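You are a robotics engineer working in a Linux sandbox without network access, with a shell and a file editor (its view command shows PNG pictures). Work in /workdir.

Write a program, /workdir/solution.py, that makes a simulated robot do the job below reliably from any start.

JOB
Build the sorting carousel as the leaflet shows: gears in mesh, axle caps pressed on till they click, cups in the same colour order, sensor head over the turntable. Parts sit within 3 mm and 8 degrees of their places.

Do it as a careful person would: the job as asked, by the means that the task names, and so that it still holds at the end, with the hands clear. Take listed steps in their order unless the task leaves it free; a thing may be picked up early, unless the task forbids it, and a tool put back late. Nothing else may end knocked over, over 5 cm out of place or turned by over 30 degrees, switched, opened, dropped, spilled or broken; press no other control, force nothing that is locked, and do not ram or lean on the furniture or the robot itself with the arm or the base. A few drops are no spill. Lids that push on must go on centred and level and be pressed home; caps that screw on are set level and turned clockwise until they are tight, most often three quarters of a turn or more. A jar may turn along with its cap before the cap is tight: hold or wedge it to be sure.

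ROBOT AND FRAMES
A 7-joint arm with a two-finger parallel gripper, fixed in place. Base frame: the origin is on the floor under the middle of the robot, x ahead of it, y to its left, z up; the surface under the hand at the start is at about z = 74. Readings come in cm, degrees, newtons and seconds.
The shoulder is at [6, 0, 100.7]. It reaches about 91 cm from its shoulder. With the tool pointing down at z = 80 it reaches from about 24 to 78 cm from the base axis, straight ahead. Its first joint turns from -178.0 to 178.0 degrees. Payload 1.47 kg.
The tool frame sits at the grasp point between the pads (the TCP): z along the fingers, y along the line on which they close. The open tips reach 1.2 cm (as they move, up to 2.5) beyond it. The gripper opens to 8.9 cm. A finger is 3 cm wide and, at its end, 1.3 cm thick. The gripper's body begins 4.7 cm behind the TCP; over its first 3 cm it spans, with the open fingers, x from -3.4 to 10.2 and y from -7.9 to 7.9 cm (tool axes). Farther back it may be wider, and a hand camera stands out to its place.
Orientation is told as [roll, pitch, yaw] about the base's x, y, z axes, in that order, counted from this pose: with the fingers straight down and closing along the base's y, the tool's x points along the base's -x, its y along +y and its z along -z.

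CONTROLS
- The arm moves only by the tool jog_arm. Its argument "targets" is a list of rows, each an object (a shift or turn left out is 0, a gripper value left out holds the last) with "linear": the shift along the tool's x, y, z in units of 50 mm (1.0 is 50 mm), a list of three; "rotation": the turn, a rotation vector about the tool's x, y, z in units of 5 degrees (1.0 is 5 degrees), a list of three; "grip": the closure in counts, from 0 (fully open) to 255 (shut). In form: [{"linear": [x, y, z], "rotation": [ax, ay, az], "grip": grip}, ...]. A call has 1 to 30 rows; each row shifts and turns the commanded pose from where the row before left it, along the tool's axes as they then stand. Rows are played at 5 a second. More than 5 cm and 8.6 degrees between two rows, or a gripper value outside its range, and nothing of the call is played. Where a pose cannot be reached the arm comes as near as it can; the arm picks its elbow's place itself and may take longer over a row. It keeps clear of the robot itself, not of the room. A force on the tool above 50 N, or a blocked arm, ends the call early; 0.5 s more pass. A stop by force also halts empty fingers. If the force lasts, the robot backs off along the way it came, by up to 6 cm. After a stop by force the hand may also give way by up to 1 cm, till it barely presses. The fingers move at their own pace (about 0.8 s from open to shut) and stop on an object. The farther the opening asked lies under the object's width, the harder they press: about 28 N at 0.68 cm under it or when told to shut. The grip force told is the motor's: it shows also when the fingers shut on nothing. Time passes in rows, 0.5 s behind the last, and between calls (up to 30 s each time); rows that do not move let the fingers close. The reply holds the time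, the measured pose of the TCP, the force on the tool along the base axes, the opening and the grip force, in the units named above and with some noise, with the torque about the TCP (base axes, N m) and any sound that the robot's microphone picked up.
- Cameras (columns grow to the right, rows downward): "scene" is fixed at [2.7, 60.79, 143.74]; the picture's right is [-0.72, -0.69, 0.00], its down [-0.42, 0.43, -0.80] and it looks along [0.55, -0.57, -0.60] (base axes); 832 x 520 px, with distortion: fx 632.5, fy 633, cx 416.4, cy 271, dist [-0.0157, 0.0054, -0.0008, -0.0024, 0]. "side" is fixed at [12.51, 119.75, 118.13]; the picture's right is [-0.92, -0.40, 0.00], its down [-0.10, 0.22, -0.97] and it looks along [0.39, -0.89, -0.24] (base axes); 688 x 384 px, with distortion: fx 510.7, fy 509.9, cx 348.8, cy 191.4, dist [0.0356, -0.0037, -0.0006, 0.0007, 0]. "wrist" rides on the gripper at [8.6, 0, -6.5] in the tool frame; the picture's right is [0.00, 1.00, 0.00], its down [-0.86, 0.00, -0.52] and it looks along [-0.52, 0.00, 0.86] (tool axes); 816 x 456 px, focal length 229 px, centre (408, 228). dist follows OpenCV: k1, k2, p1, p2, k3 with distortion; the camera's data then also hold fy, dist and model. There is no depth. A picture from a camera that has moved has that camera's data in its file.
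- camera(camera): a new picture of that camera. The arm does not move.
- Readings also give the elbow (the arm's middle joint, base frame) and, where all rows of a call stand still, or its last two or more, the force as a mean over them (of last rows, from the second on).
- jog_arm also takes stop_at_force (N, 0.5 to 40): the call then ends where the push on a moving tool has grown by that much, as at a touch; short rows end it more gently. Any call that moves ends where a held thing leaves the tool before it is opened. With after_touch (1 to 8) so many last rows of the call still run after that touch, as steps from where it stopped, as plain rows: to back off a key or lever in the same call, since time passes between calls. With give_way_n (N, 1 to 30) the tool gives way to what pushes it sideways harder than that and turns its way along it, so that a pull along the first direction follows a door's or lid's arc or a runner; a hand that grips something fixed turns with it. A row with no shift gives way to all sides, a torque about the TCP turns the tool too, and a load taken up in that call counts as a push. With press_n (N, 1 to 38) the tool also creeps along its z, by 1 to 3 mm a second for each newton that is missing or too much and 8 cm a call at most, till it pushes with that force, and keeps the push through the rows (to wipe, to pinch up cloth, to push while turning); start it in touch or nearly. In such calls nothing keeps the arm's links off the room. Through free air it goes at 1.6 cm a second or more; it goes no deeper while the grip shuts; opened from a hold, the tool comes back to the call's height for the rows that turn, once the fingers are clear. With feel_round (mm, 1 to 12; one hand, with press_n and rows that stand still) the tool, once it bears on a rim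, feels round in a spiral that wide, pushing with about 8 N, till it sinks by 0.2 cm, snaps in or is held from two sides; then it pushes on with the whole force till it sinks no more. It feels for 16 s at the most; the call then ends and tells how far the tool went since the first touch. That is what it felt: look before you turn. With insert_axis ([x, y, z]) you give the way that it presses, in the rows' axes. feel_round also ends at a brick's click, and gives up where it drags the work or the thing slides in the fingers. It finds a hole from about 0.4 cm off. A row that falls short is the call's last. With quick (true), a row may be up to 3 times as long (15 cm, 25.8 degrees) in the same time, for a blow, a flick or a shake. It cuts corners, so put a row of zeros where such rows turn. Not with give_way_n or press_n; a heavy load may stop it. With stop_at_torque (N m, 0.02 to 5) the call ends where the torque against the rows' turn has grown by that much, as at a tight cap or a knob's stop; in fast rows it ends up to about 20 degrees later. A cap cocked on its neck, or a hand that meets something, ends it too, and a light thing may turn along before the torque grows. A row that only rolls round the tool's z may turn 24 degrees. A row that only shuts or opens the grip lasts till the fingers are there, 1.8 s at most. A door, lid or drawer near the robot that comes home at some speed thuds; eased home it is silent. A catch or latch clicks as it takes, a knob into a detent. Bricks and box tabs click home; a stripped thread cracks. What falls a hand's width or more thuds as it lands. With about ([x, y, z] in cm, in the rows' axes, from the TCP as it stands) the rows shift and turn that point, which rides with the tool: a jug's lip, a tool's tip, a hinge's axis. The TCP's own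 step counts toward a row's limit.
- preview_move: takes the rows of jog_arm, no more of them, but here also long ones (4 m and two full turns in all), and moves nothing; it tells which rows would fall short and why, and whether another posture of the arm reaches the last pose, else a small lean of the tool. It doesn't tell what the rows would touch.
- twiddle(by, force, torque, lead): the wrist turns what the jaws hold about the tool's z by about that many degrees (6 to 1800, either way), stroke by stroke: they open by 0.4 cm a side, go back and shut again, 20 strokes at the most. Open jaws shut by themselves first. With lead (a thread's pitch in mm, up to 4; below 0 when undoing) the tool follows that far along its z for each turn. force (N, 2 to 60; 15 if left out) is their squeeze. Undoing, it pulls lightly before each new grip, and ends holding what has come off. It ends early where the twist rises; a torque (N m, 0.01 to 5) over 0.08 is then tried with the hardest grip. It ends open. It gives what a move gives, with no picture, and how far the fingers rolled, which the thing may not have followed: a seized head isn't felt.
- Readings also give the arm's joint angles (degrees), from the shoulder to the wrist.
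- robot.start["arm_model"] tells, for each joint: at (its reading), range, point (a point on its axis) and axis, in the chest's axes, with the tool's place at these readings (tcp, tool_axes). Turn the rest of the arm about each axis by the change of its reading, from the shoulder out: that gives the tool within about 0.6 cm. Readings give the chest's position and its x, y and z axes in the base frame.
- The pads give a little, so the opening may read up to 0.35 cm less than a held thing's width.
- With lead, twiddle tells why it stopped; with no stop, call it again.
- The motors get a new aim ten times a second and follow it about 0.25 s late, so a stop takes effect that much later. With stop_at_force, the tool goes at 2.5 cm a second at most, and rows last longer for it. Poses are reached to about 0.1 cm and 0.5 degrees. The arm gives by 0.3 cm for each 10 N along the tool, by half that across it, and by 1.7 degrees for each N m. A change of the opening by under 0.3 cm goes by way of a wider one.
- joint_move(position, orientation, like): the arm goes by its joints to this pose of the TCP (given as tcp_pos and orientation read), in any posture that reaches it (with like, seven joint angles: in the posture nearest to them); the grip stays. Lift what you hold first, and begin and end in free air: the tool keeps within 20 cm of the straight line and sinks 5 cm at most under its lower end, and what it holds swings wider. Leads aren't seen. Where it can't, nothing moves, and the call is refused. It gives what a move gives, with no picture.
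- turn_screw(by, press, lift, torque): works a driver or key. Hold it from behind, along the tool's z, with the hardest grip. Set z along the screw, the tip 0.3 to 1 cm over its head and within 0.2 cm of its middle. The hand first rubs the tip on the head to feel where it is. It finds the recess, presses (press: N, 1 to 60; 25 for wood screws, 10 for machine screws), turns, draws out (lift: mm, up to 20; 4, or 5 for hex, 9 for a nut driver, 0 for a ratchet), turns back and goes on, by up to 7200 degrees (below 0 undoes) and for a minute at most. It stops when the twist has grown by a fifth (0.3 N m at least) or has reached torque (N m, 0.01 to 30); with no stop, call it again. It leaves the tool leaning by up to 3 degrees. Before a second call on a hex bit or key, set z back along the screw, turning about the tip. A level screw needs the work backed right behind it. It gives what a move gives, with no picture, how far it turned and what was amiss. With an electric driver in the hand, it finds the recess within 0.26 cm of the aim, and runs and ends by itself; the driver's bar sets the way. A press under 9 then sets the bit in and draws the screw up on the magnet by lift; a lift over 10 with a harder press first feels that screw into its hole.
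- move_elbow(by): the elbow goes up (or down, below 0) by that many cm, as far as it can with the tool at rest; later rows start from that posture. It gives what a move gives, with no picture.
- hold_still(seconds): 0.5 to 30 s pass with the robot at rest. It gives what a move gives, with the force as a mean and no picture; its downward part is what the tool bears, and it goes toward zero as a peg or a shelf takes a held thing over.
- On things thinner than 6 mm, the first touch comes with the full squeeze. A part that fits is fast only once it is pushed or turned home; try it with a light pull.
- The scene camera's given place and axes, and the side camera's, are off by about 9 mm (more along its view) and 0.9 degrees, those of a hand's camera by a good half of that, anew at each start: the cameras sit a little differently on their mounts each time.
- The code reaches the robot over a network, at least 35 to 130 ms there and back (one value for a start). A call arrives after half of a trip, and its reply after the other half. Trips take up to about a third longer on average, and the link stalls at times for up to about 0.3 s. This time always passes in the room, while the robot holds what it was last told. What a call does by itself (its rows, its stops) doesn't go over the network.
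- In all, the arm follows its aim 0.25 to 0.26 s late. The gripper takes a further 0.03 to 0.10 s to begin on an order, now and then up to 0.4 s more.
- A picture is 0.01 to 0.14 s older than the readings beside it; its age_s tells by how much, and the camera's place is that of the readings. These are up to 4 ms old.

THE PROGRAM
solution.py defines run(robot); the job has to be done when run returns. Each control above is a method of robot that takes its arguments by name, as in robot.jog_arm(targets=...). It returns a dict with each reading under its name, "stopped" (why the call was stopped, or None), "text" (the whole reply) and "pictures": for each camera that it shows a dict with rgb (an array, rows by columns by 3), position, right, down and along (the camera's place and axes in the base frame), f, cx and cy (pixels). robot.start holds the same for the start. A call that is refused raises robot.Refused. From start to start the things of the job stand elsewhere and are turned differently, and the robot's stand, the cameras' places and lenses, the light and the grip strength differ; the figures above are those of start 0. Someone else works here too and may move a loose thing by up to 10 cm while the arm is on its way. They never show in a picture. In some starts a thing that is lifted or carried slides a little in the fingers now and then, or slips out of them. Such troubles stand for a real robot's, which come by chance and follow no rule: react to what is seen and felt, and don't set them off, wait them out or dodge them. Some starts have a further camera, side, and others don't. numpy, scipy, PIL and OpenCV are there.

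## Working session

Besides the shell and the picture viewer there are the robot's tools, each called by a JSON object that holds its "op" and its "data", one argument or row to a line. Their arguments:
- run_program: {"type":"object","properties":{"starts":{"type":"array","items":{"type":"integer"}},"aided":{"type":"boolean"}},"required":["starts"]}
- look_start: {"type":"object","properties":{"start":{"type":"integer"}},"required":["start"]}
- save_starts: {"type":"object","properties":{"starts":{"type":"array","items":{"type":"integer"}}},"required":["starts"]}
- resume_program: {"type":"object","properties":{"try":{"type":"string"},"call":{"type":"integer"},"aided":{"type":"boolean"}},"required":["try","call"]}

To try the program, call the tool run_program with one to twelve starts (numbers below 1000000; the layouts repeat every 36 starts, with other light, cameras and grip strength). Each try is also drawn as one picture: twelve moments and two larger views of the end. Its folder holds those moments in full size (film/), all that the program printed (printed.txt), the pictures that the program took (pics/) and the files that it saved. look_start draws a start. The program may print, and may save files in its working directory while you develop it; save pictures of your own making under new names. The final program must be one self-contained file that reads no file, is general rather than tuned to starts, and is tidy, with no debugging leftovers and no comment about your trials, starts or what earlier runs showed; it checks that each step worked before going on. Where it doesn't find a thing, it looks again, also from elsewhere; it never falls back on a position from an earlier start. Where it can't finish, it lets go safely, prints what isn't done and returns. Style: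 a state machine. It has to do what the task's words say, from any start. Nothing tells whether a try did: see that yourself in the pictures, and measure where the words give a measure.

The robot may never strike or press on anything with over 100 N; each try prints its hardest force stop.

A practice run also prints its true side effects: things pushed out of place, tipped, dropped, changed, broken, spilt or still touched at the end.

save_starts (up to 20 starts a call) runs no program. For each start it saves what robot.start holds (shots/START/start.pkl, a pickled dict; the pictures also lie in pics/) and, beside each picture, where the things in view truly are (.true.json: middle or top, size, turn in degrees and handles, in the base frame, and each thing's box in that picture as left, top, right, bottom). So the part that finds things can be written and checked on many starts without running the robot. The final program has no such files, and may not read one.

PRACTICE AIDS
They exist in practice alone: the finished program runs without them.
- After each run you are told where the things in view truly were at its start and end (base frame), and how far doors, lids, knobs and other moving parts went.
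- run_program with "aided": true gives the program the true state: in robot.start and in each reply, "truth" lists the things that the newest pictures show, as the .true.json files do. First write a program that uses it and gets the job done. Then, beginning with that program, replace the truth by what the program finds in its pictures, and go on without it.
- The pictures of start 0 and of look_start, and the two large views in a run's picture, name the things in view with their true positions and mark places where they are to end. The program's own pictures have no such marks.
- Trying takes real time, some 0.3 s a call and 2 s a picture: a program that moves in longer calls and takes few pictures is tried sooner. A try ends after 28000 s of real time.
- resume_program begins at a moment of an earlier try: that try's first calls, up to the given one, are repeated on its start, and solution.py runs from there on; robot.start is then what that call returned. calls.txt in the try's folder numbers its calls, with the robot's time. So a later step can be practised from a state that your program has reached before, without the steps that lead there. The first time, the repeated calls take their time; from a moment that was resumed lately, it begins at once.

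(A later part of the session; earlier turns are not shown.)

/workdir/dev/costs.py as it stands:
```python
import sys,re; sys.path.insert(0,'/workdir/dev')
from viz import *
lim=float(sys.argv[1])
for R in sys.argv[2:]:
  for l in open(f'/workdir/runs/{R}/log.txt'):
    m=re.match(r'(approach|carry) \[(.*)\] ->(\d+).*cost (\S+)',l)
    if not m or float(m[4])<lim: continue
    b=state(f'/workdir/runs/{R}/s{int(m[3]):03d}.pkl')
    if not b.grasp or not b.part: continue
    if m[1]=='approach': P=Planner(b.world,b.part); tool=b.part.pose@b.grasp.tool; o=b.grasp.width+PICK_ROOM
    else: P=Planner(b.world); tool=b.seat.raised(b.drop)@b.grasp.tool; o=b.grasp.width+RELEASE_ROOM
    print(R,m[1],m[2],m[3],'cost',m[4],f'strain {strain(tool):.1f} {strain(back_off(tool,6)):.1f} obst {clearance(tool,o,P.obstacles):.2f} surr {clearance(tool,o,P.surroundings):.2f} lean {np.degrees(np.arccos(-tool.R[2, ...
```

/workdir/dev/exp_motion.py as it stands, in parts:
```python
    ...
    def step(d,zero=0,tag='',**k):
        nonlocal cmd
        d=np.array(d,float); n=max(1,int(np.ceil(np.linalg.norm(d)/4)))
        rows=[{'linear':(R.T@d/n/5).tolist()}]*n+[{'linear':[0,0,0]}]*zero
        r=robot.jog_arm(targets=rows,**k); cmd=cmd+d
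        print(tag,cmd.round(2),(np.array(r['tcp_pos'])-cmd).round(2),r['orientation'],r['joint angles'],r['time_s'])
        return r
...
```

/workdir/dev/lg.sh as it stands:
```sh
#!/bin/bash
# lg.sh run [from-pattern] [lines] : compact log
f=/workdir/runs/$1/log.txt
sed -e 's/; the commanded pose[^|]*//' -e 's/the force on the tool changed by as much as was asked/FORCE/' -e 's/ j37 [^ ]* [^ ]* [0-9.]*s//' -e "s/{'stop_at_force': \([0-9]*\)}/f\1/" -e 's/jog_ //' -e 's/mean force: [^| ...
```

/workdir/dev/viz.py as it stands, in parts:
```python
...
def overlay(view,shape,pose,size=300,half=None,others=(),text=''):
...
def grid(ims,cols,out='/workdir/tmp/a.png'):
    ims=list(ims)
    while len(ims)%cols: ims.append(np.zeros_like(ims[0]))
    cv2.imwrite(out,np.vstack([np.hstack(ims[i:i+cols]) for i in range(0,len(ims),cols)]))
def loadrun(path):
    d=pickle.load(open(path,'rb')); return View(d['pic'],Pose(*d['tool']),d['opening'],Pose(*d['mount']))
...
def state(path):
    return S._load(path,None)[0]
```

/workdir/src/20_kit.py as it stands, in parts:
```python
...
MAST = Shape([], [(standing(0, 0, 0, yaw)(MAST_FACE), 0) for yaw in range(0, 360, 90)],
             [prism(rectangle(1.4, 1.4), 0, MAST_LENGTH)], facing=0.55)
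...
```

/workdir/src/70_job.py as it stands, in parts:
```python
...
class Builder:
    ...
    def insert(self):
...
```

{"op": "run_program", "data": {
  "starts": [1,3,5,6],
  "aided": true
}}

```text
start 1: the program ran to its end; ended at 468 s after 204 calls; force stops 0; side effects: none; picture: runs/014_start1/film.png
truly, at the start (base frame, cm): large gear middle [70.1, -31.3, 75.9], turned 8.0 degrees; medium gear middle [70.9, -43.5, 74.5], turned -9.0 degrees; small gear middle [69.5, -52.8, 74.5], turned 66.0 degrees; pinion middle [48.8, -26.5, 75.9], turned 167.0 degrees; brass bush middle [54.0, -18.7, 74.7], turned -81.0 degrees; brass bush middle [60.5, -30.3, 74.7], turned 168.0 degrees; brass bush middle [58.2, -34.5, 74.7], turned -58.0 degrees; brass bush middle [57.7, 13.8, 74.7], turned 4.0 degrees; turntable middle [75.8, 21.4, 75.5], turned 31.0 degrees; red sorting cup middle [47.2, 24.2, 75.2], turned 137.0 degrees; green sorting cup middle [50.6, -13.3, 75.2], turned 118.0 degrees; blue sorting cup middle [40.7, 7.9, 75.2], turned 7.0 degrees; yellow sorting cup middle [50.2, 7.9, 75.2], turned 31.0 degrees; crank handle middle [59.8, -48.4, 75.8], turned -155.0 degrees; square mast middle [49.9, -36.2, 74.7], turned -8.0 degrees; sensor head middle [51.0, -47.4, 75.2], turned 65.0 degrees
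truly, at the end (base frame, cm): large gear middle [66.0, -6.8, 78.3], turned 0.0 degrees; medium gear middle [64.0, -13.0, 76.9], turned 122.0 degrees; small gear middle [67.0, -16.3, 76.9], turned 42.0 degrees; pinion middle [65.2, -19.7, 78.3], turned -82.0 degrees; brass bush middle [64.0, -13.0, 75.7], turned 50.0 degrees; brass bush middle [65.3, -19.7, 75.7], turned -73.0 degrees; brass bush middle [67.0, -16.3, 75.7], turned -22.0 degrees; turntable middle [75.8, 21.4, 75.5], turned 31.0 degrees; red sorting cup middle [47.2, 24.2, 75.2], turned 137.0 degrees; green sorting cup middle [50.6, -13.3, 75.2], turned 118.0 degrees; blue sorting cup middle [40.7, 7.9, 75.2], turned 7.0 degrees; yellow sorting cup middle [50.2, 7.9, 75.2], turned 31.0 degrees; crank handle middle [59.8, -48.4, 75.8], turned -155.0 degrees; square mast middle [49.9, -36.2, 74.7], turned -8.0 degrees; sensor head middle [51.0, -47.4, 75.2], turned 65.0 degrees; axle cap middle [43.2, 1.3, 74.8], turned 110.0 degrees
cap for the medium gear: the fingers met something
cap for the medium gear: the fingers met something
cap for the medium gear: the fingers met something
cap for the medium gear: the fingers met something
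cap for the medium gear: the fingers met something
real 510 calls 203

start 3: the program ran to its end; ended at 820 s after 384 calls; force stops 0; side effects: none; picture: runs/014_start3/film.png
truly, at the start (base frame, cm): large gear middle [65.9, -31.7, 75.9], turned -150.0 degrees; medium gear middle [54.8, -35.7, 74.5], turned 31.0 degrees; small gear middle [37.4, -50.1, 74.5], turned 66.0 degrees; pinion middle [46.6, -32.0, 75.9], turned -3.0 degrees; brass bush middle [48.6, -15.7, 74.7], turned -151.0 degrees; brass bush middle [70.1, -0.8, 74.7], turned -103.0 degrees; brass bush middle [50.8, -24.4, 74.7], turned -174.0 degrees; brass bush middle [54.6, 16.8, 74.7], turned 44.0 degrees; turntable middle [65.8, 15.4, 75.5], turned -91.0 degrees; red sorting cup middle [42.4, 12.4, 75.2], turned 2.0 degrees; green sorting cup middle [38.2, -10.0, 75.2], turned 150.0 degrees; blue sorting cup middle [51.4, 27.0, 75.2], turned -88.0 degrees; yellow sorting cup middle [49.9, 7.6, 75.2], turned -44.0 degrees; crank handle middle [45.7, -49.1, 75.8], turned -58.0 degrees; square mast middle [36.6, -25.9, 74.7], turned -6.0 degrees; sensor head middle [44.5, -41.0, 75.2], turned 140.0 degrees
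truly, at the end (base frame, cm): large gear middle [61.0, -6.8, 78.3], turned -76.0 degrees; medium gear middle [59.0, -13.0, 76.9], turned -59.0 degrees; small gear middle [62.0, -16.4, 76.9], turned 64.0 degrees; pinion middle [60.3, -19.7, 78.3], turned -1.0 degrees; brass bush middle [59.0, -13.0, 75.7], turned -135.0 degrees; brass bush middle [61.0, -6.8, 75.7], turned 162.0 degrees; brass bush middle [62.0, -16.4, 75.7], turned -114.0 degrees; brass bush middle [60.3, -19.7, 75.7], turned -14.0 degrees; turntable middle [61.0, -6.8, 80.8], turned -166.0 degrees; red sorting cup middle [64.7, -9.1, 81.0], turned -74.0 degrees; green sorting cup middle [63.3, -3.2, 81.0], turned 75.0 degrees; blue sorting cup middle [57.4, -4.6, 81.0], turned -149.0 degrees; yellow sorting cup middle [58.8, -10.4, 81.0], turned 0.0 degrees; crank handle middle [58.8, -19.7, 81.1], turned 179.0 degrees; square mast middle [61.0, 1.7, 80.1], turned 180.0 degrees; sensor head middle [61.0, -0.6, 84.5], turned -90.0 degrees
cap for the medium gear: nothing of the right width is between the fingers
real 958 calls 383

start 5: the program ran to its end; ended at 764 s after 371 calls; force stops 0; side effects: none; picture: runs/014_start5/film.png
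truly, at the start (base frame, cm): large gear middle [74.0, 16.0, 75.9], turned -65.0 degrees; medium gear middle [77.8, -0.6, 74.5], turned 8.0 degrees; small gear middle [69.0, 5.1, 74.5], turned -41.0 degrees; pinion middle [44.8, 22.2, 75.9], turned 175.0 degrees; brass bush middle [31.7, 49.6, 74.7], turned -86.0 degrees; brass bush middle [27.6, 33.8, 74.7], turned -12.0 degrees; brass bush middle [18.9, 39.9, 74.7], turned -92.0 degrees; brass bush middle [38.0, 45.7, 74.7], turned -17.0 degrees; turntable middle [40.0, 63.9, 75.5], turned -63.0 degrees; red sorting cup middle [27.4, 41.9, 75.2], turned -52.0 degrees; green sorting cup middle [45.8, 50.8, 75.2], turned 58.0 degrees; blue sorting cup middle [20.0, 56.5, 75.2], turned -144.0 degrees; yellow sorting cup middle [29.5, 26.9, 75.2], turned 146.0 degrees; crank handle middle [68.6, -11.9, 75.8], turned 89.0 degrees; square mast middle [59.8, 4.9, 74.7], turned 24.0 degrees; sensor head middle [84.6, 5.1, 75.2], turned 152.0 degrees
truly, at the end (base frame, cm): large gear middle [51.5, 34.8, 78.3], turned -45.0 degrees; medium gear middle [54.5, 29.0, 76.9], turned -47.0 degrees; small gear middle [59.0, 28.8, 76.9], turned -71.0 degrees; pinion middle [60.1, 25.2, 78.3], turned -37.0 degrees; brass bush middle [59.0, 28.7, 75.7], turned -117.0 degrees; brass bush middle [54.5, 29.0, 75.7], turned -43.0 degrees; brass bush middle [60.1, 25.2, 75.7], turned -136.0 degrees; brass bush middle [51.5, 34.8, 75.7], turned -104.0 degrees; turntable middle [51.5, 34.8, 80.8], turned -45.0 degrees; red sorting cup middle [55.8, 34.9, 81.0], turned -97.0 degrees; green sorting cup middle [51.5, 39.1, 81.0], turned 103.0 degrees; blue sorting cup middle [47.3, 34.8, 81.0], turned 80.0 degrees; yellow sorting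 cup middle [51.5, 30.6, 81.0], turned -169.0 degrees; crank handle middle [59.2, 24.0, 81.1], turned -127.0 degrees; square mast middle [45.4, 40.8, 80.1], turned -135.0 degrees; sensor head middle [47.1, 39.2, 84.5], turned -45.0 degrees
real 913 calls 370

start 6: the program ran to its end; ended at 799 s after 348 calls; force stops 0; side effects: none; picture: runs/014_start6/film.png
truly, at the start (base frame, cm): large gear middle [64.7, -16.6, 75.9], turned 155.0 degrees; medium gear middle [55.4, -33.6, 74.5], turned 156.0 degrees; small gear middle [67.5, -33.1, 74.5], turned 143.0 degrees; pinion middle [55.1, -8.3, 75.9], turned 81.0 degrees; brass bush middle [49.9, 26.4, 74.7], turned -28.0 degrees; brass bush middle [40.8, -29.8, 74.7], turned 5.0 degrees; brass bush middle [37.8, -3.9, 74.7], turned 97.0 degrees; brass bush middle [55.9, -14.0, 74.7], turned -89.0 degrees; turntable middle [76.8, 40.5, 75.5], turned 87.0 degrees; red sorting cup middle [64.5, 29.5, 75.2], turned 65.0 degrees; green sorting cup middle [39.0, 5.2, 75.2], turned -100.0 degrees; blue sorting cup middle [54.0, 37.9, 75.2], turned -74.0 degrees; yellow sorting cup middle [46.5, 49.9, 75.2], turned 151.0 degrees; crank handle middle [47.1, -10.6, 75.8], turned -179.0 degrees; square mast middle [45.6, -23.4, 74.7], turned -11.0 degrees; sensor head middle [47.4, -2.1, 75.2], turned -108.0 degrees
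truly, at the end (base frame, cm): large gear middle [61.0, 13.2, 78.3], turned 0.0 degrees; medium gear middle [59.0, 7.0, 76.9], turned 72.0 degrees; small gear middle [62.0, 3.6, 76.9], turned 35.0 degrees; pinion middle [60.3, 0.3, 78.3], turned 83.0 degrees; brass bush middle [61.0, 13.2, 75.7], turned -63.0 degrees; brass bush middle [59.0, 6.9, 75.7], turned -70.0 degrees; brass bush middle [62.0, 3.6, 75.7], turned 112.0 degrees; brass bush middle [60.2, 0.3, 75.7], turned -84.0 degrees; turntable middle [61.0, 13.2, 80.8], turned 2.0 degrees; red sorting cup middle [64.1, 10.2, 81.0], turned 22.0 degrees; green sorting cup middle [64.0, 16.3, 81.0], turned -68.0 degrees; blue sorting cup middle [57.9, 16.0, 81.0], turned -162.0 degrees; yellow sorting cup middle [58.1, 10.1, 81.0], turned -177.0 degrees; crank handle middle [58.8, 0.4, 81.1], turned 173.0 degrees; square mast middle [61.0, 21.8, 80.1], turned 180.0 degrees; sensor head middle [47.4, -2.1, 75.2], turned -108.0 degrees
mast: the part does not go home
mast: the part does not go home
mast: the arm did not get there (None)
mast: the arm did not get there (None)
mast: the arm did not get there (None)
real 937 calls 347
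```

```bash
cd /workdir && dev/sum.sh 014_start1 014_start3 014_start5 014_start6 | cut -c1-330; python dev/slides.py 014_start1 014_start3 014_start5 014_start6
```

```text
== 014_start1
calibrate [None] ->11 cpu 2.2 match 0.88 [ 1.5 0.18 -2.92 -0.36 0.26 0.32 -0.55 0.18 -0.91] plate [ 66. -10.32 74. ] -89.92
bush large: <survey23> A0.80/c2.68/l10 C#32 c2.12 0.56/0.76 g1.09 K#38 [0.9 0.6 0.68]
bush medium: A0.84/c0.09/l0 C#50 c0.00 0.74/0.79 g-0.02 K#56 [0.72 0.35 0.52]
bush small: A0.99/c0.09/l0 C#65 c0.00 0.63/0.74 FEEL g-0.01 K#73 [0.77 0.47 0.55]
bush pinion: A0.92/c0.09/l0 C#80 c0.00 0.73/0.74 g-0.01 K#87 [0.67 0.44 0.52]
large: A0.72/c0.69/l10 C#94 c0.00 0.77/0.80 g0.01 K#103 [0.77 0.77 0.26]
medium: I0.75/-0.05 A0.93/c2.28/l24 C#113 c0.03 0.80/0.81 g0.00 K#122 [0.87 0.92 0.83]
small: I0.86/-0.41 A0.87/c5.60/l30 C#131 c1.42 0.80/0.80 FEEL g-0.01 K#142 [0.85 0.89 0.79]
pinion: I0.83/0.8 A0.74/c0.21/l0 C#152 c0.11 0.68/0.81 g-0.02 K#159 [0.72 0.71 0.3]
 A0.75/c4.07/l0 !!the fingers met something!! <recover169> A0.81/c4.07/l0 !!the fingers met something!! <recover179> A0.79/c4.07/l0 !!the fingers met something!! <recover189> A0.82/c4.07/l0 !!the fingers met something!! <recover199> A0.84/c4.07/l0 !!the fingers met something!!
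== 014_start3
calibrate [None] ->11 cpu 2.2 match 0.92 [-0.52 0.61 3.1 -0.27 0.24 -0.1 0.11 -0.56 0.77] plate [ 60.98 -10.39 74. ] -89.90
bush large: <survey23> A0.90/c3.41/l17 C#30 c1.95 0.71/0.75 g1.08 K#39 [0.8 0.81 0.57]
bush medium: A0.94/c0.09/l0 C#47 c0.00 0.76/0.83 g0.02 K#54 [0.75 0.72 0.4]
bush small: A0.89/c0.15/l0 C#61 c0.00 0.73/0.76 g-0.01 K#71 [0.81 0.71 0.44]
bush pinion: A0.98/c0.09/l0 C#78 c0.00 0.76/0.80 g-0.01 K#87 [0.71 0.45 0.47]
large: A0.82/c0.13/l0 C#95 c0.00 0.73/0.75 g0.02 K#103 [0.82 0.19 0.15]
medium: I0.82/-0.03 A0.95/c0.83/l10 C#114 c0.00 0.94/0.94 g-0.00 K#121 [0.93 0.94 0.35]
small: I0.92/-0.08 A0.95/c3.13/l17 C#131 c1.75 0.88/0.87 g-0.10 K#138 [0.48 0.47 0.34]
pinion: I0.89/-8.78 A0.79/c0.25/l0 C#148 c0.09 0.75/0.82 g0.01 K#155 [0.85 0.48 0.4]
cap medium: A0.99/c2.00/l10 !!nothing of the right width is between the fingers!! <recover167> A1.00/c1.46/l0 C#175 c0.52 0.71/0.79 g0.06 s-0.06 K#186 [0.96 0.76 0.34]
cap small: A1.00/c1.46/l0 C#193 c0.97 0.85/1.00 g0.09 s-0.01 K#205 [0.66 0.54 0.3]
turntable: I0.76/18.86 A0.74/c0.14/l0 C#216 c0.00 0.58/0.57 FEEL FEEL g-0.00 K#225 [0.74 0.72 0.11]
crank: I0.78/-5.79 A0.84/c0.73/l0 C#237 c0.39 0.68/0.69 FEEL g-0.00 K#245 [0.52 0.61 0.39]
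cap large: A0.95/c1.28/l10 C#254 c0.64 0.97/0.96 g0.06 s-0.05 K#264 [0.9 0.31 0.32]
cap pinion: A1.00/c0.86/l0 C#271 c0.52 0.98/1.00 g0.12 s-0.00 K#281 [0.43 0.31 0.38]
red cup: I0.78/-0.13 A0.80/c0.91/l0 C#291 c0.82 0.72/0.74 g0.03 K#300 [0.93 0.56 0.26]
green cup: I0.74/-0.77 A0.84/c0.91/l0 C#310 c0.82 0.65/0.70 g0.04 K#317 [0.69 0.48 0.13]
blue cup: I0.68/-1.59 A0.77/c0.91/l0 C#326 c0.37 0.72/0.75 g0.01 K#332 [0.72 0.25 0.14]
yellow cup: I0.60/-0.46 A0.87/c0.91/l0 C#342 c0.97 0.70/0.72 g0.02 K#350 [0.83 0.81 0.17]
mast: A0.90/c0.28/l35 C#360 c0.00 0.67/0.89 g0.09 K#367 [0.91 0.81 0.77]
sensor head: A0.95/c0.12/l0 C#376 c0.00 0.73/0.76 g0.06 K#383 [0.83 0.85 0.33]

== 014_start5
calibrate [None] ->11 cpu 2.3 match 0.96 [ 1.01 0.8 -0.07 -0.15 0.1 -0.42 0.53 0.63 1.71] plate [54.01 32.3 74. ] -45.07
bush large: <survey23> A0.81/c2.68/l10 A0.74/c2.68/l10 A0.85/c2.68/l10 C#35 c2.07 0.70/0.86 g1.03 K#42 [0.84 0.8 0.64]
bush medium: A0.92/c0.09/l0 C#49 c0.00 0.82/0.82 g-0.03 K#55 [0.75 0.39 0.51]
bush small: A0.90/c0.09/l0 C#62 c0.00 0.74/0.86 g-0.01 K#69 [0.61 0.33 0.48]
bush pinion: A0.95/c0.09/l0 C#80 c0.00 0.72/0.78 g-0.03 K#87 [0.72 0.4 0.59]
large: A0.81/c0.35/l0 C#96 c0.00 0.74/0.76 g0.00 K#106 [0.83 0.83 0.22]
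medium: I0.81/-0.01 A0.98/c0.85/l10 C#115 c0.00 0.90/0.90 g0.00 K#122 [0.93 0.93 0.33]
small: I0.84/-0.28 A0.96/c2.83/l10 C#131 c2.17 0.88/0.87 g0.02 K#140 [0.94 0.93 0.32]
pinion: I0.86/-0.02 A0.77/c0.25/l0 C#150 c0.05 0.84/0.91 g0.01 K#158 [0.86 0.86 0.4]
cap medium: A0.98/c1.46/l0 C#165 c1.43 0.93/0.93 FEEL g-0.02 s-0.02 K#173 [0.9 0.41 0.4]
cap small: A0.99/c1.46/l0 C#180 c1.37 0.89/1.00 g0.07 s-0.04 K#191 [0.8 0.38 0.35]
turntable: I0.78/-0.02 A0.78/c0.70/l10 C#202 c0.00 0.65/0.65 g0.01 K#210 [0.76 0.75 0.17]
crank: I0.76/0.2 A0.80/c0.93/l10 C#221 c0.15 0.57/0.62 g0.02 K#231 [0.66 0.68 0.38]
cap large: A1.00/c1.29/l10 C#238 c0.44 0.91/0.89 g0.10 s-0.02 K#248 [0.84 0.8 0.4]
cap pinion: A1.00/c0.86/l0 C#256 c0.64 0.89/0.97 g0.11 s-0.01 K#266 [0.21 0.25 0.26]
red cup: I0.72/-0.09 A0.84/c0.91/l0 C#275 c0.92 0.64/0.75 g0.03 K#284 [0.9 0.89 0.41]
green cup: I0.73/0.49 A0.82/c0.91/l0 C#293 c0.48 0.58/0.71 g0.01 K#299 [0.91 0.89 0.3]
blue cup: I0.65/-0.43 A0.79/c0.91/l0 C#308 c0.55 0.60/0.75 g0.00 K#314 [0.77 0.77 0.26]
yellow cup: I0.55/-0.91 A0.96/c0.91/l0 C#324 c0.55 0.57/0.73 g0.07 K#331 [0.59 0.51 0.15]
mast: A0.85/c0.12/l45 C#341 c0.00 0.71/0.84 FEEL g-0.10 K#349 [0.84 0.83 0.71]
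sensor head: A0.89/c2.94/l30 C#360 c0.00 0.73/0.79 g0.03 K#370 [0.93 0.95 0.52]

== 014_start6
calibrate [None] ->11 cpu 2.5 match 0.77 [ 0.99 0.57 -0.03 -0.49 -0.2 0.35 0.24 0.27 -1.29] plate [60.99 9.57 74. ] -90.03
bush large: <survey23> A0.77/c2.67/l10 C#30 c2.01 0.41/0.71 g1.00 K#36 [0.82 0.66 0.69]
bush medium: A0.81/c0.09/l0 C#43 c0.00 0.76/0.77 g0.00 K#51 [0.77 0.64 0.59]
bush small: A0.83/c0.09/l0 C#58 c0.00 0.44/0.81 g0.00 K#65 [0.83 0.74 0.62]
bush pinion: A0.87/c0.09/l0 C#72 c0.00 0.61/0.68 g0.00 K#78 [0.77 0.74 0.59]
large: A0.70/c0.14/l0 C#86 c0.00 0.60/0.60 g0.00 K#92 [0.71 0.18 0.18]
medium: I0.66/0.08 A0.90/c0.93/l10 C#101 c0.04 0.83/0.84 g0.00 K#108 [0.81 0.85 0.3]
small: I0.80/-0.32 A0.80/c2.77/l10 C#117 c1.72 0.84/0.86 g-0.01 K#124 [0.87 0.87 0.27]
pinion: I0.87/-0.47 A0.57/c0.48/l0 C#134 c0.36 0.57/0.58 g0.01 K#140 [0.6 0.41 0.21]
cap medium: A0.62/c2.98/l17 C#147 c1.37 0.81/0.90 g0.12 s-0.02 K#157 [0.81 0.55 0.5]
cap small: A0.98/c1.46/l0 C#164 c1.50 0.33/0.36 g0.07 s-0.04 K#173 [0.64 0.39 0.42]
turntable: I0.70/-0.3 A0.87/c2.89/l30 C#182 c0.00 0.73/0.72 g0.06 K#189 [0.87 0.88 0.86]
crank: I0.51/-0.29 A0.65/c0.76/l10 C#198 c0.10 0.45/0.56 FEEL FEEL g0.04 K#207 [0.62 0.58 0.45]
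cap large: A0.95/c1.28/l10 C#215 c0.67 0.84/1.00 g0.07 s-0.04 K#226 [0.9 0.77 0.38]
cap pinion: A1.00/c0.86/l0 C#233 c0.48 0.58/1.00 g0.09 s-0.00 K#242 [0.29 0.19 0.11]
red cup: I0.71/-0.53 A0.76/c0.91/l0 C#251 c0.55 0.53/0.76 g0.02 K#257 [0.74 0.66 0.22]
green cup: I0.62/0.54 A0.68/c0.91/l0 C#267 c0.77 0.56/0.74 g0.02 K#274 [0.72 0.74 0.27]
blue cup: I0.59/-0.31 A0.69/c0.91/l0 C#284 c0.48 0.47/0.74 g-0.01 K#290 [0.59 0.59 0.15]
yellow cup: I0.55/-0.31 A0.74/c0.94/l0 C#299 c0.64 0.61/0.80 g0.01 K#305 [0.78 0.75 0.21]
 A0.57/c1.01/l55 C#314 c0.35 0.41/0.91 C#316 c15.51 0.80/0.79 FEEL FEEL g1.65 !!the part does not go home!! <recover324> C#326 c15.51 0.57/0.77 C#328 c16.08 0.73/0.71 FEEL FEEL g2.13 !!the part does not go home!! <recover333> C#335 c16.08 0.78/0.75 FEEL g0.17 !!the arm did not get there (None)!! <recover345> !!the arm did not ge
== 014_start1
== 014_start3
== 014_start5
025 brass bush now on the table at [35.2 40.  74.7] tilt 0 was 
027 brass bush now on the table at [34.2 37.9 74.7] tilt 0 was 
== 014_start6
```

```bash
cd /workdir && dev/lg.sh 014_start1 "^choose \[cap" 9 200; echo; dev/lg.sh 014_start3 "^carry \[small" 9 200; dev/lg.sh 014_start3 "^choose \[cap" 10 200; echo; dev/lg.sh 014_start6 "^choose \[mast" 13 230;  dev/lg.sh 014_start6 "^#336" 12 330 | grep -v "^recover"; python dev/costs.py 2.9 014_start1 014_start3 014_start5 014_start6 | uniq -f7
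cat > tmp/t12.py <<'EOF'
import sys; sys.path.insert(0,'dev')
from viz import *
ims=[]
for R,n in (('014_start1',161),('014_start3',157),('014_start6',308),('014_start6',307)):
    try: b=state(f'runs/{R}/s{n:03d}.pkl'); v=loadrun(f'runs/{R}/v{n:03d}.pkl')
    except Exception as e: print(e); continue
    ims.append(overlay(v,b.part.kind.shape,b.part.pose,320,half=110,text=f'{R} {n}'))
R='014_start6'; b=state(f'runs/{R}/s314.pkl'); v=loadrun(f'runs/{R}/v314.pkl')
ims+=[overlay(v,MAST,f.pose,320,text='314') for f in b.in_hand]
for R,n in (('014_start3',131),('014_start3',138),('014_start5',266)):
    b=state(f'runs/{R}/s{n:03d}.pkl'); v=loadrun(f'runs/{R}/v{n:03d}.pkl')
    ims.append(overlay(v,b.step.kind.shape,b.seat,320,half=90 if n<200 else 40,text=f'{R} {n}'))
grid(ims,4)
EOF
python tmp/t12.py
```

```text
choose [cap for the medium gear] ->159 cpu 0.0 
#160 9 t 371.6 [57.24, -10.72, 81.6] err [ 0.09 -0.23 -0.1 ] F [-0.8, -0.7, 0.4] o 3.15 
approach [cap for the medium gear] ->161 cpu 2.7 [ 57.15 -10.53 74.79] yaw -0.0 sure 0.75 cost 4.07 lean 0 twist -102
#162 4 t 374.9 [57.19, -10.51, 80.54] err [ 0.04 0.02 -0.11] F [0.1, 0.6, 0.6] o 3.15 
#163 10 f8 t 378.0 [57.51, -10.39, 77.44] err [0.36 0.14 0.69] F [-0.2, -0.1, 2.1] o 3.15 stopped in row 10: FORCE
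TROUBLE the fingers met something
#164 1 t 379.0 [57.6, -10.41, 77.48] err [ 0.09 -0.02 0.1 ] F [2.5, -0.2, 3.2] o 2.47 
#165 7 t 381.0 [57.51, -10.21, 87.13] err [ 0.15 0.16 -0.01] F [-0.3, -0.1, -0.5] o 2.43 
#166 18 t 385.3 [52.51, -9.46, 87.09] err [-0.1 -0.06 -0.01] F [-0.2, 0.0, 0.5] o 8.85 
#168 5 t 387.6 [61.07, -9.55, 87.1] err [-0. -0.08 0. ] F [0.8, 0.1, -0.2] o 8.85 

carry [small gear] ->131 cpu 1.0 cost 1.75 drop 0 twist 64 still 0.88 n=304 [-0.01 -0.01 -0.02 -0.1 0.13] slid 0.87 [ 0.01 0. -0.01 -0.13]
#132 7 t 307.3 [62.02, -16.42, 81.54] err [ 0.04 -0.09 -0.18] F [0.5, 0.3, -0.4] o 4.45 
#133 3 t 308.6 [61.96, -16.31, 81.65] err [-0.02 0.02 -0.07] F [-0.6, -0.5, -0.3] o 4.45 
#134 11 f7 t 311.4 [62.01, -16.27, 79.17] err [0.03 0.06 0.1 ] F [-1.3, -1.1, 2.2] o 4.45 
insert [small gear] ->134 cpu 0.0 gap -0.10
#135 1 t 312.5 [61.98, -16.3, 79.06] err [-0.03 -0.01 -0.03] F [-0.1, -1.9, 1.4] o 5.1 
#136 7 t 314.6 [61.52, -13.73, 87.2] err [-0.06 0.05 -0.23] F [-0.4, 0.1, 0.0] o 5.1 
#137 1 t 315.8 [61.52, -13.74, 87.22] err [-0.03 0.01 -0.08] F [0.0, 0.4, 0.0] o 8.89 
check [small gear] ->138 cpu 0.2 match [0.48, 0.47, 0.34] n=314 [ 0.01 0. -0.02 -0. 0.12 -0.95]
#139 17 t 320.3 [57.17, -15.0, 87.28] err [-0.02 -0. 0.18] F [-0.7, -0.6, -0.2] o 8.89 
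choose [cap for the medium gear] ->155 cpu 0.0 
#156 24 t 358.4 [49.35, -9.96, 81.89] err [-0.01 -0.25 -0.03] F [0.0, -0.4, 0.8] o 3.12 
approach [cap for the medium gear] ->157 cpu 2.3 [50.56 -9.74 74.79] yaw -0.0 sure 0.99 cost 2.00 lean 10 twist -12
#158 4 t 361.5 [49.58, -9.76, 80.92] err [ 0.08 -0.02 0.05] F [0.3, -0.2, 0.6] o 3.12 
#159 10 f8 t 364.2 [50.27, -9.6, 77.12] err [0.08 0.14 0.15] F [-0.6, 0.9, -0.2] o 3.12 
#160 3 t 365.4 [50.22, -9.77, 76.98] err [ 0.03 -0.03 0.01] F [0.0, 0.7, -0.5] o 3.12 
#161 1 t 366.7 [50.14, -9.82, 76.91] err [-0.06 -0.06 -0.07] F [0.2, -0.2, 0.3] o 0.02 
TROUBLE nothing of the right width is between the fingers
#162 1 t 367.9 [50.14, -9.82, 76.91] err [-0.06 -0.06 -0.07] F [-0.1, 0.5, 0.2] o 2.49 
#163 7 t 370.0 [48.35, -9.73, 87.04] err [-0.04 0.03 -0.28] F [-0.1, 0.2, -0.8] o 2.49 
#164 9 t 373.1 [45.13, -8.68, 87.17] err [-0.13 0.05 0.07] F [0.2, 0.1, -0.4] o 8.89 

choose [mast] ->305 cpu 0.0 
#306 30 t 664.8 [47.56, -14.06, 87.95] err [ 0.1 -0.01 -0.07] F [0.3, 0.1, 0.2] o 2.81 
#307 6 t 666.6 [47.26, -14.39, 81.78] err [-0.06 -0.01 -0.08] F [0.1, 0.0, 0.1] o 2.81 
approach [mast] ->308 cpu 1.4 [ 45.65 -23.3 74.7 ] yaw 79.1 sure 0.57 cost 1.01 lean 55 twist 73
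#309 4 t 669.4 [47.03, -15.78, 80.68] err [-0.06 -0. -0.08] F [1.0, -0.5, 0.0] o 2.81 
#310 16 f8 t 673.2 [46.03, -21.22, 76.91] err [-0.01 0.03 0.05] F [-0.4, -0.5, -0.9] o 2.81 
#311 1 t 674.4 [46.02, -21.21, 76.91] err [-0.02 0.01 0.01] F [-0.1, 0.3, 0.6] o 1.4 
#312 30 t 681.2 [57.56, 13.58, 92.3] err [-0.01 0.02 0.01] F [0.2, -0.4, -0.1] o 1.4 
#313 9 t 683.6 [60.99, 23.88, 92.51] err [-0.01 -0.03 0.01] F [-0.4, 0.3, -0.7] o 1.4 
carry [mast] ->314 cpu 1.0 cost 0.35 drop 0 twist -66 still 0.41 n=86 [ 0.01 -0.04 0. 0.05 0. ] slid 0.91 [-0. 0.05 -0.4 8.27]
#315 4 t 686.1 [60.99, 23.9, 91.88] err [ 0. -0.01 0. ] F [-0.3, 0.4, -0.1] o 1.4 
carry [mast] ->316 cpu 1.0 cost 15.51 drop 0 twist -66 still 0.80 n=80 [-0.01 0.01 -0. -0.05 -0. ] slid 0.79 [-0.03 -0. 0.05 -0.07]
#317 8 t 689.3 [61.06, 23.91, 84.01] err [ 0.07 -0. -0.03] F [0.4, 0.1, 0.1] o 1.4 
#318 2 t 690.3 [60.98, 23.85, 84.14] err [-0.01 -0.06 0.1 ] F [-0.7, -0.7, -0.4] o 1.4 
#336 8 t 781.7 [61.01, 23.94, 83.79] err [-0. -0.06 -0.1 ] F [0.3, -0.5, -0.5] o 1.4 
#337 2 t 782.7 [61.02, 23.95, 83.81] err [ 0.01 -0.05 -0.08] F [0.2, 0.3, -0.5] o 1.4 
#338 2 t 783.7 [61.08, 24.03, 83.88] err [ 0.07 0.03 -0.01] F [-0.3, -0.4, -0.9] o 1.4 
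#339 11 f7 t 785.4 [61.06, 24.04, 83.56] err [0.05 0.04 2.32] F [0.6, 0.5, 0.6] o 1.4 stopped in row 5: FORCE
#340 3 {'press_n': 12, 'feel_round': 4} t 791.5 [60.94, 24.31, 81.63] err [-0.11 0.29 -1.91] F [0.3, -1.4, 1.3] o 1.4 mean force: [-0.29, 0.1, 6.0] | the tool went since the first touch: [-0.11, 0.24, -1.9] | stopped in row 3: it sank and bears again, or is held from two sides
insert [mast] ->340 cpu 0.0 gap 0.17
#341 1 t 792.5 [60.91, 24.36, 81.58] err [-0.03 0.03 -0.03] F [0.5, 0.7, 0.6] o 2.2 
#342 8 t 794.1 [60.85, 28.92, 86.53] err [-0.02 -3.42 -3.64] F [0.3, -1.0, -0.7] o 2.2 out of reach, approached as far as the arm can: row 4 (row 4: the arm is stretched; short by 0.3 cm and 0.0 degrees)
TROUBLE the arm did not get there (None)
#343 1 t 794.9 [60.85, 28.91, 86.54] err [ 0. -0.04 -0.01] F [-0.2, -0.1, -0.2] o 2.2 
#344 4 t 795.8 [60.69, 29.0, 86.64] err [-0.13 -2.21 -2.33] F [0.4, -0.1, -0.3] o 2.2 out of reach, approached as far as the arm can: row 1 (row 1: the arm is stretched; short by 0.7 cm and 0.0 degrees)
#345 4 t 797.4 [60.55, 29.23, 87.01] err [-0.27 -1.98 -1.96] F [-0.3, -0.4, -0.8] o 2.2 out of reach, approached as far as the arm can: row 2 (row 2: the arm is stretched; short by 0.9 cm and 0.0 degrees)
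014_start1 approach small gear 126 cost 5.60 strain 1.0 0.0 obst 3.50 surr 0.76 lean 30 twist 19 [42.2  3.3  2.9]
014_start1 approach cap for the medium gear 161 cost 4.07 strain 0.0 0.0 obst 0.19 surr 13.03 lean 0 twist -102 [ 0.2 -8.9  2.7]
014_start1 approach cap for the medium gear 171 cost 4.07 strain 0.0 0.0 obst 0.19 surr 15.78 lean 0 twist 78 [ 0.2 -8.6  2.7]
014_start1 approach cap for the medium gear 181 cost 4.07 strain 0.0 0.0 obst 0.19 surr 15.81 lean 0 twist 78 [ 0.1 -8.7  2.7]
014_start1 approach cap for the medium gear 191 cost 4.07 strain 0.0 0.0 obst 0.19 surr 15.79 lean 0 twist 78 [ 0.2 -8.7  2.7]
014_start1 approach cap for the medium gear 201 cost 4.07 strain 0.0 0.0 obst 0.19 surr 15.71 lean 0 twist 78 [ 0.1 -8.5  2.7]
014_start3 approach bush for the large gear 25 cost 3.41 strain 0.0 0.0 obst 0.62 surr 5.93 lean 17 twist -1 [-9.6  9.1  3. ]
014_start3 approach small gear 125 cost 3.13 strain 0.0 0.0 obst 2.08 surr 3.85 lean 17 twist -0 [ 39.5 -23.7   2.8]
014_start5 approach sensor head 352 cost 2.94 strain 0.2 0.0 obst 19.83 surr 3.59 lean 30 twist 31 [41.8  2.7  3.6]
014_start6 approach cap for the medium gear 142 cost 2.98 strain 0.0 0.0 obst 0.56 surr 4.39 lean 17 twist 2 [7.4 9.  3.1]
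014_start6 carry mast 316 cost 15.51 strain 0.0 15.5 obst 1.76 surr 10.25 lean 43 twist -66 [-14.3  -0.    7.6]
014_start6 carry mast 326 cost 15.51 strain 0.0 16.1 obst 1.64 surr 10.16 lean 44 twist -66 [-14.4   0.    7.4]
[Errno 2] No such file or directory: 'runs/014_start6/s307.pkl'
```

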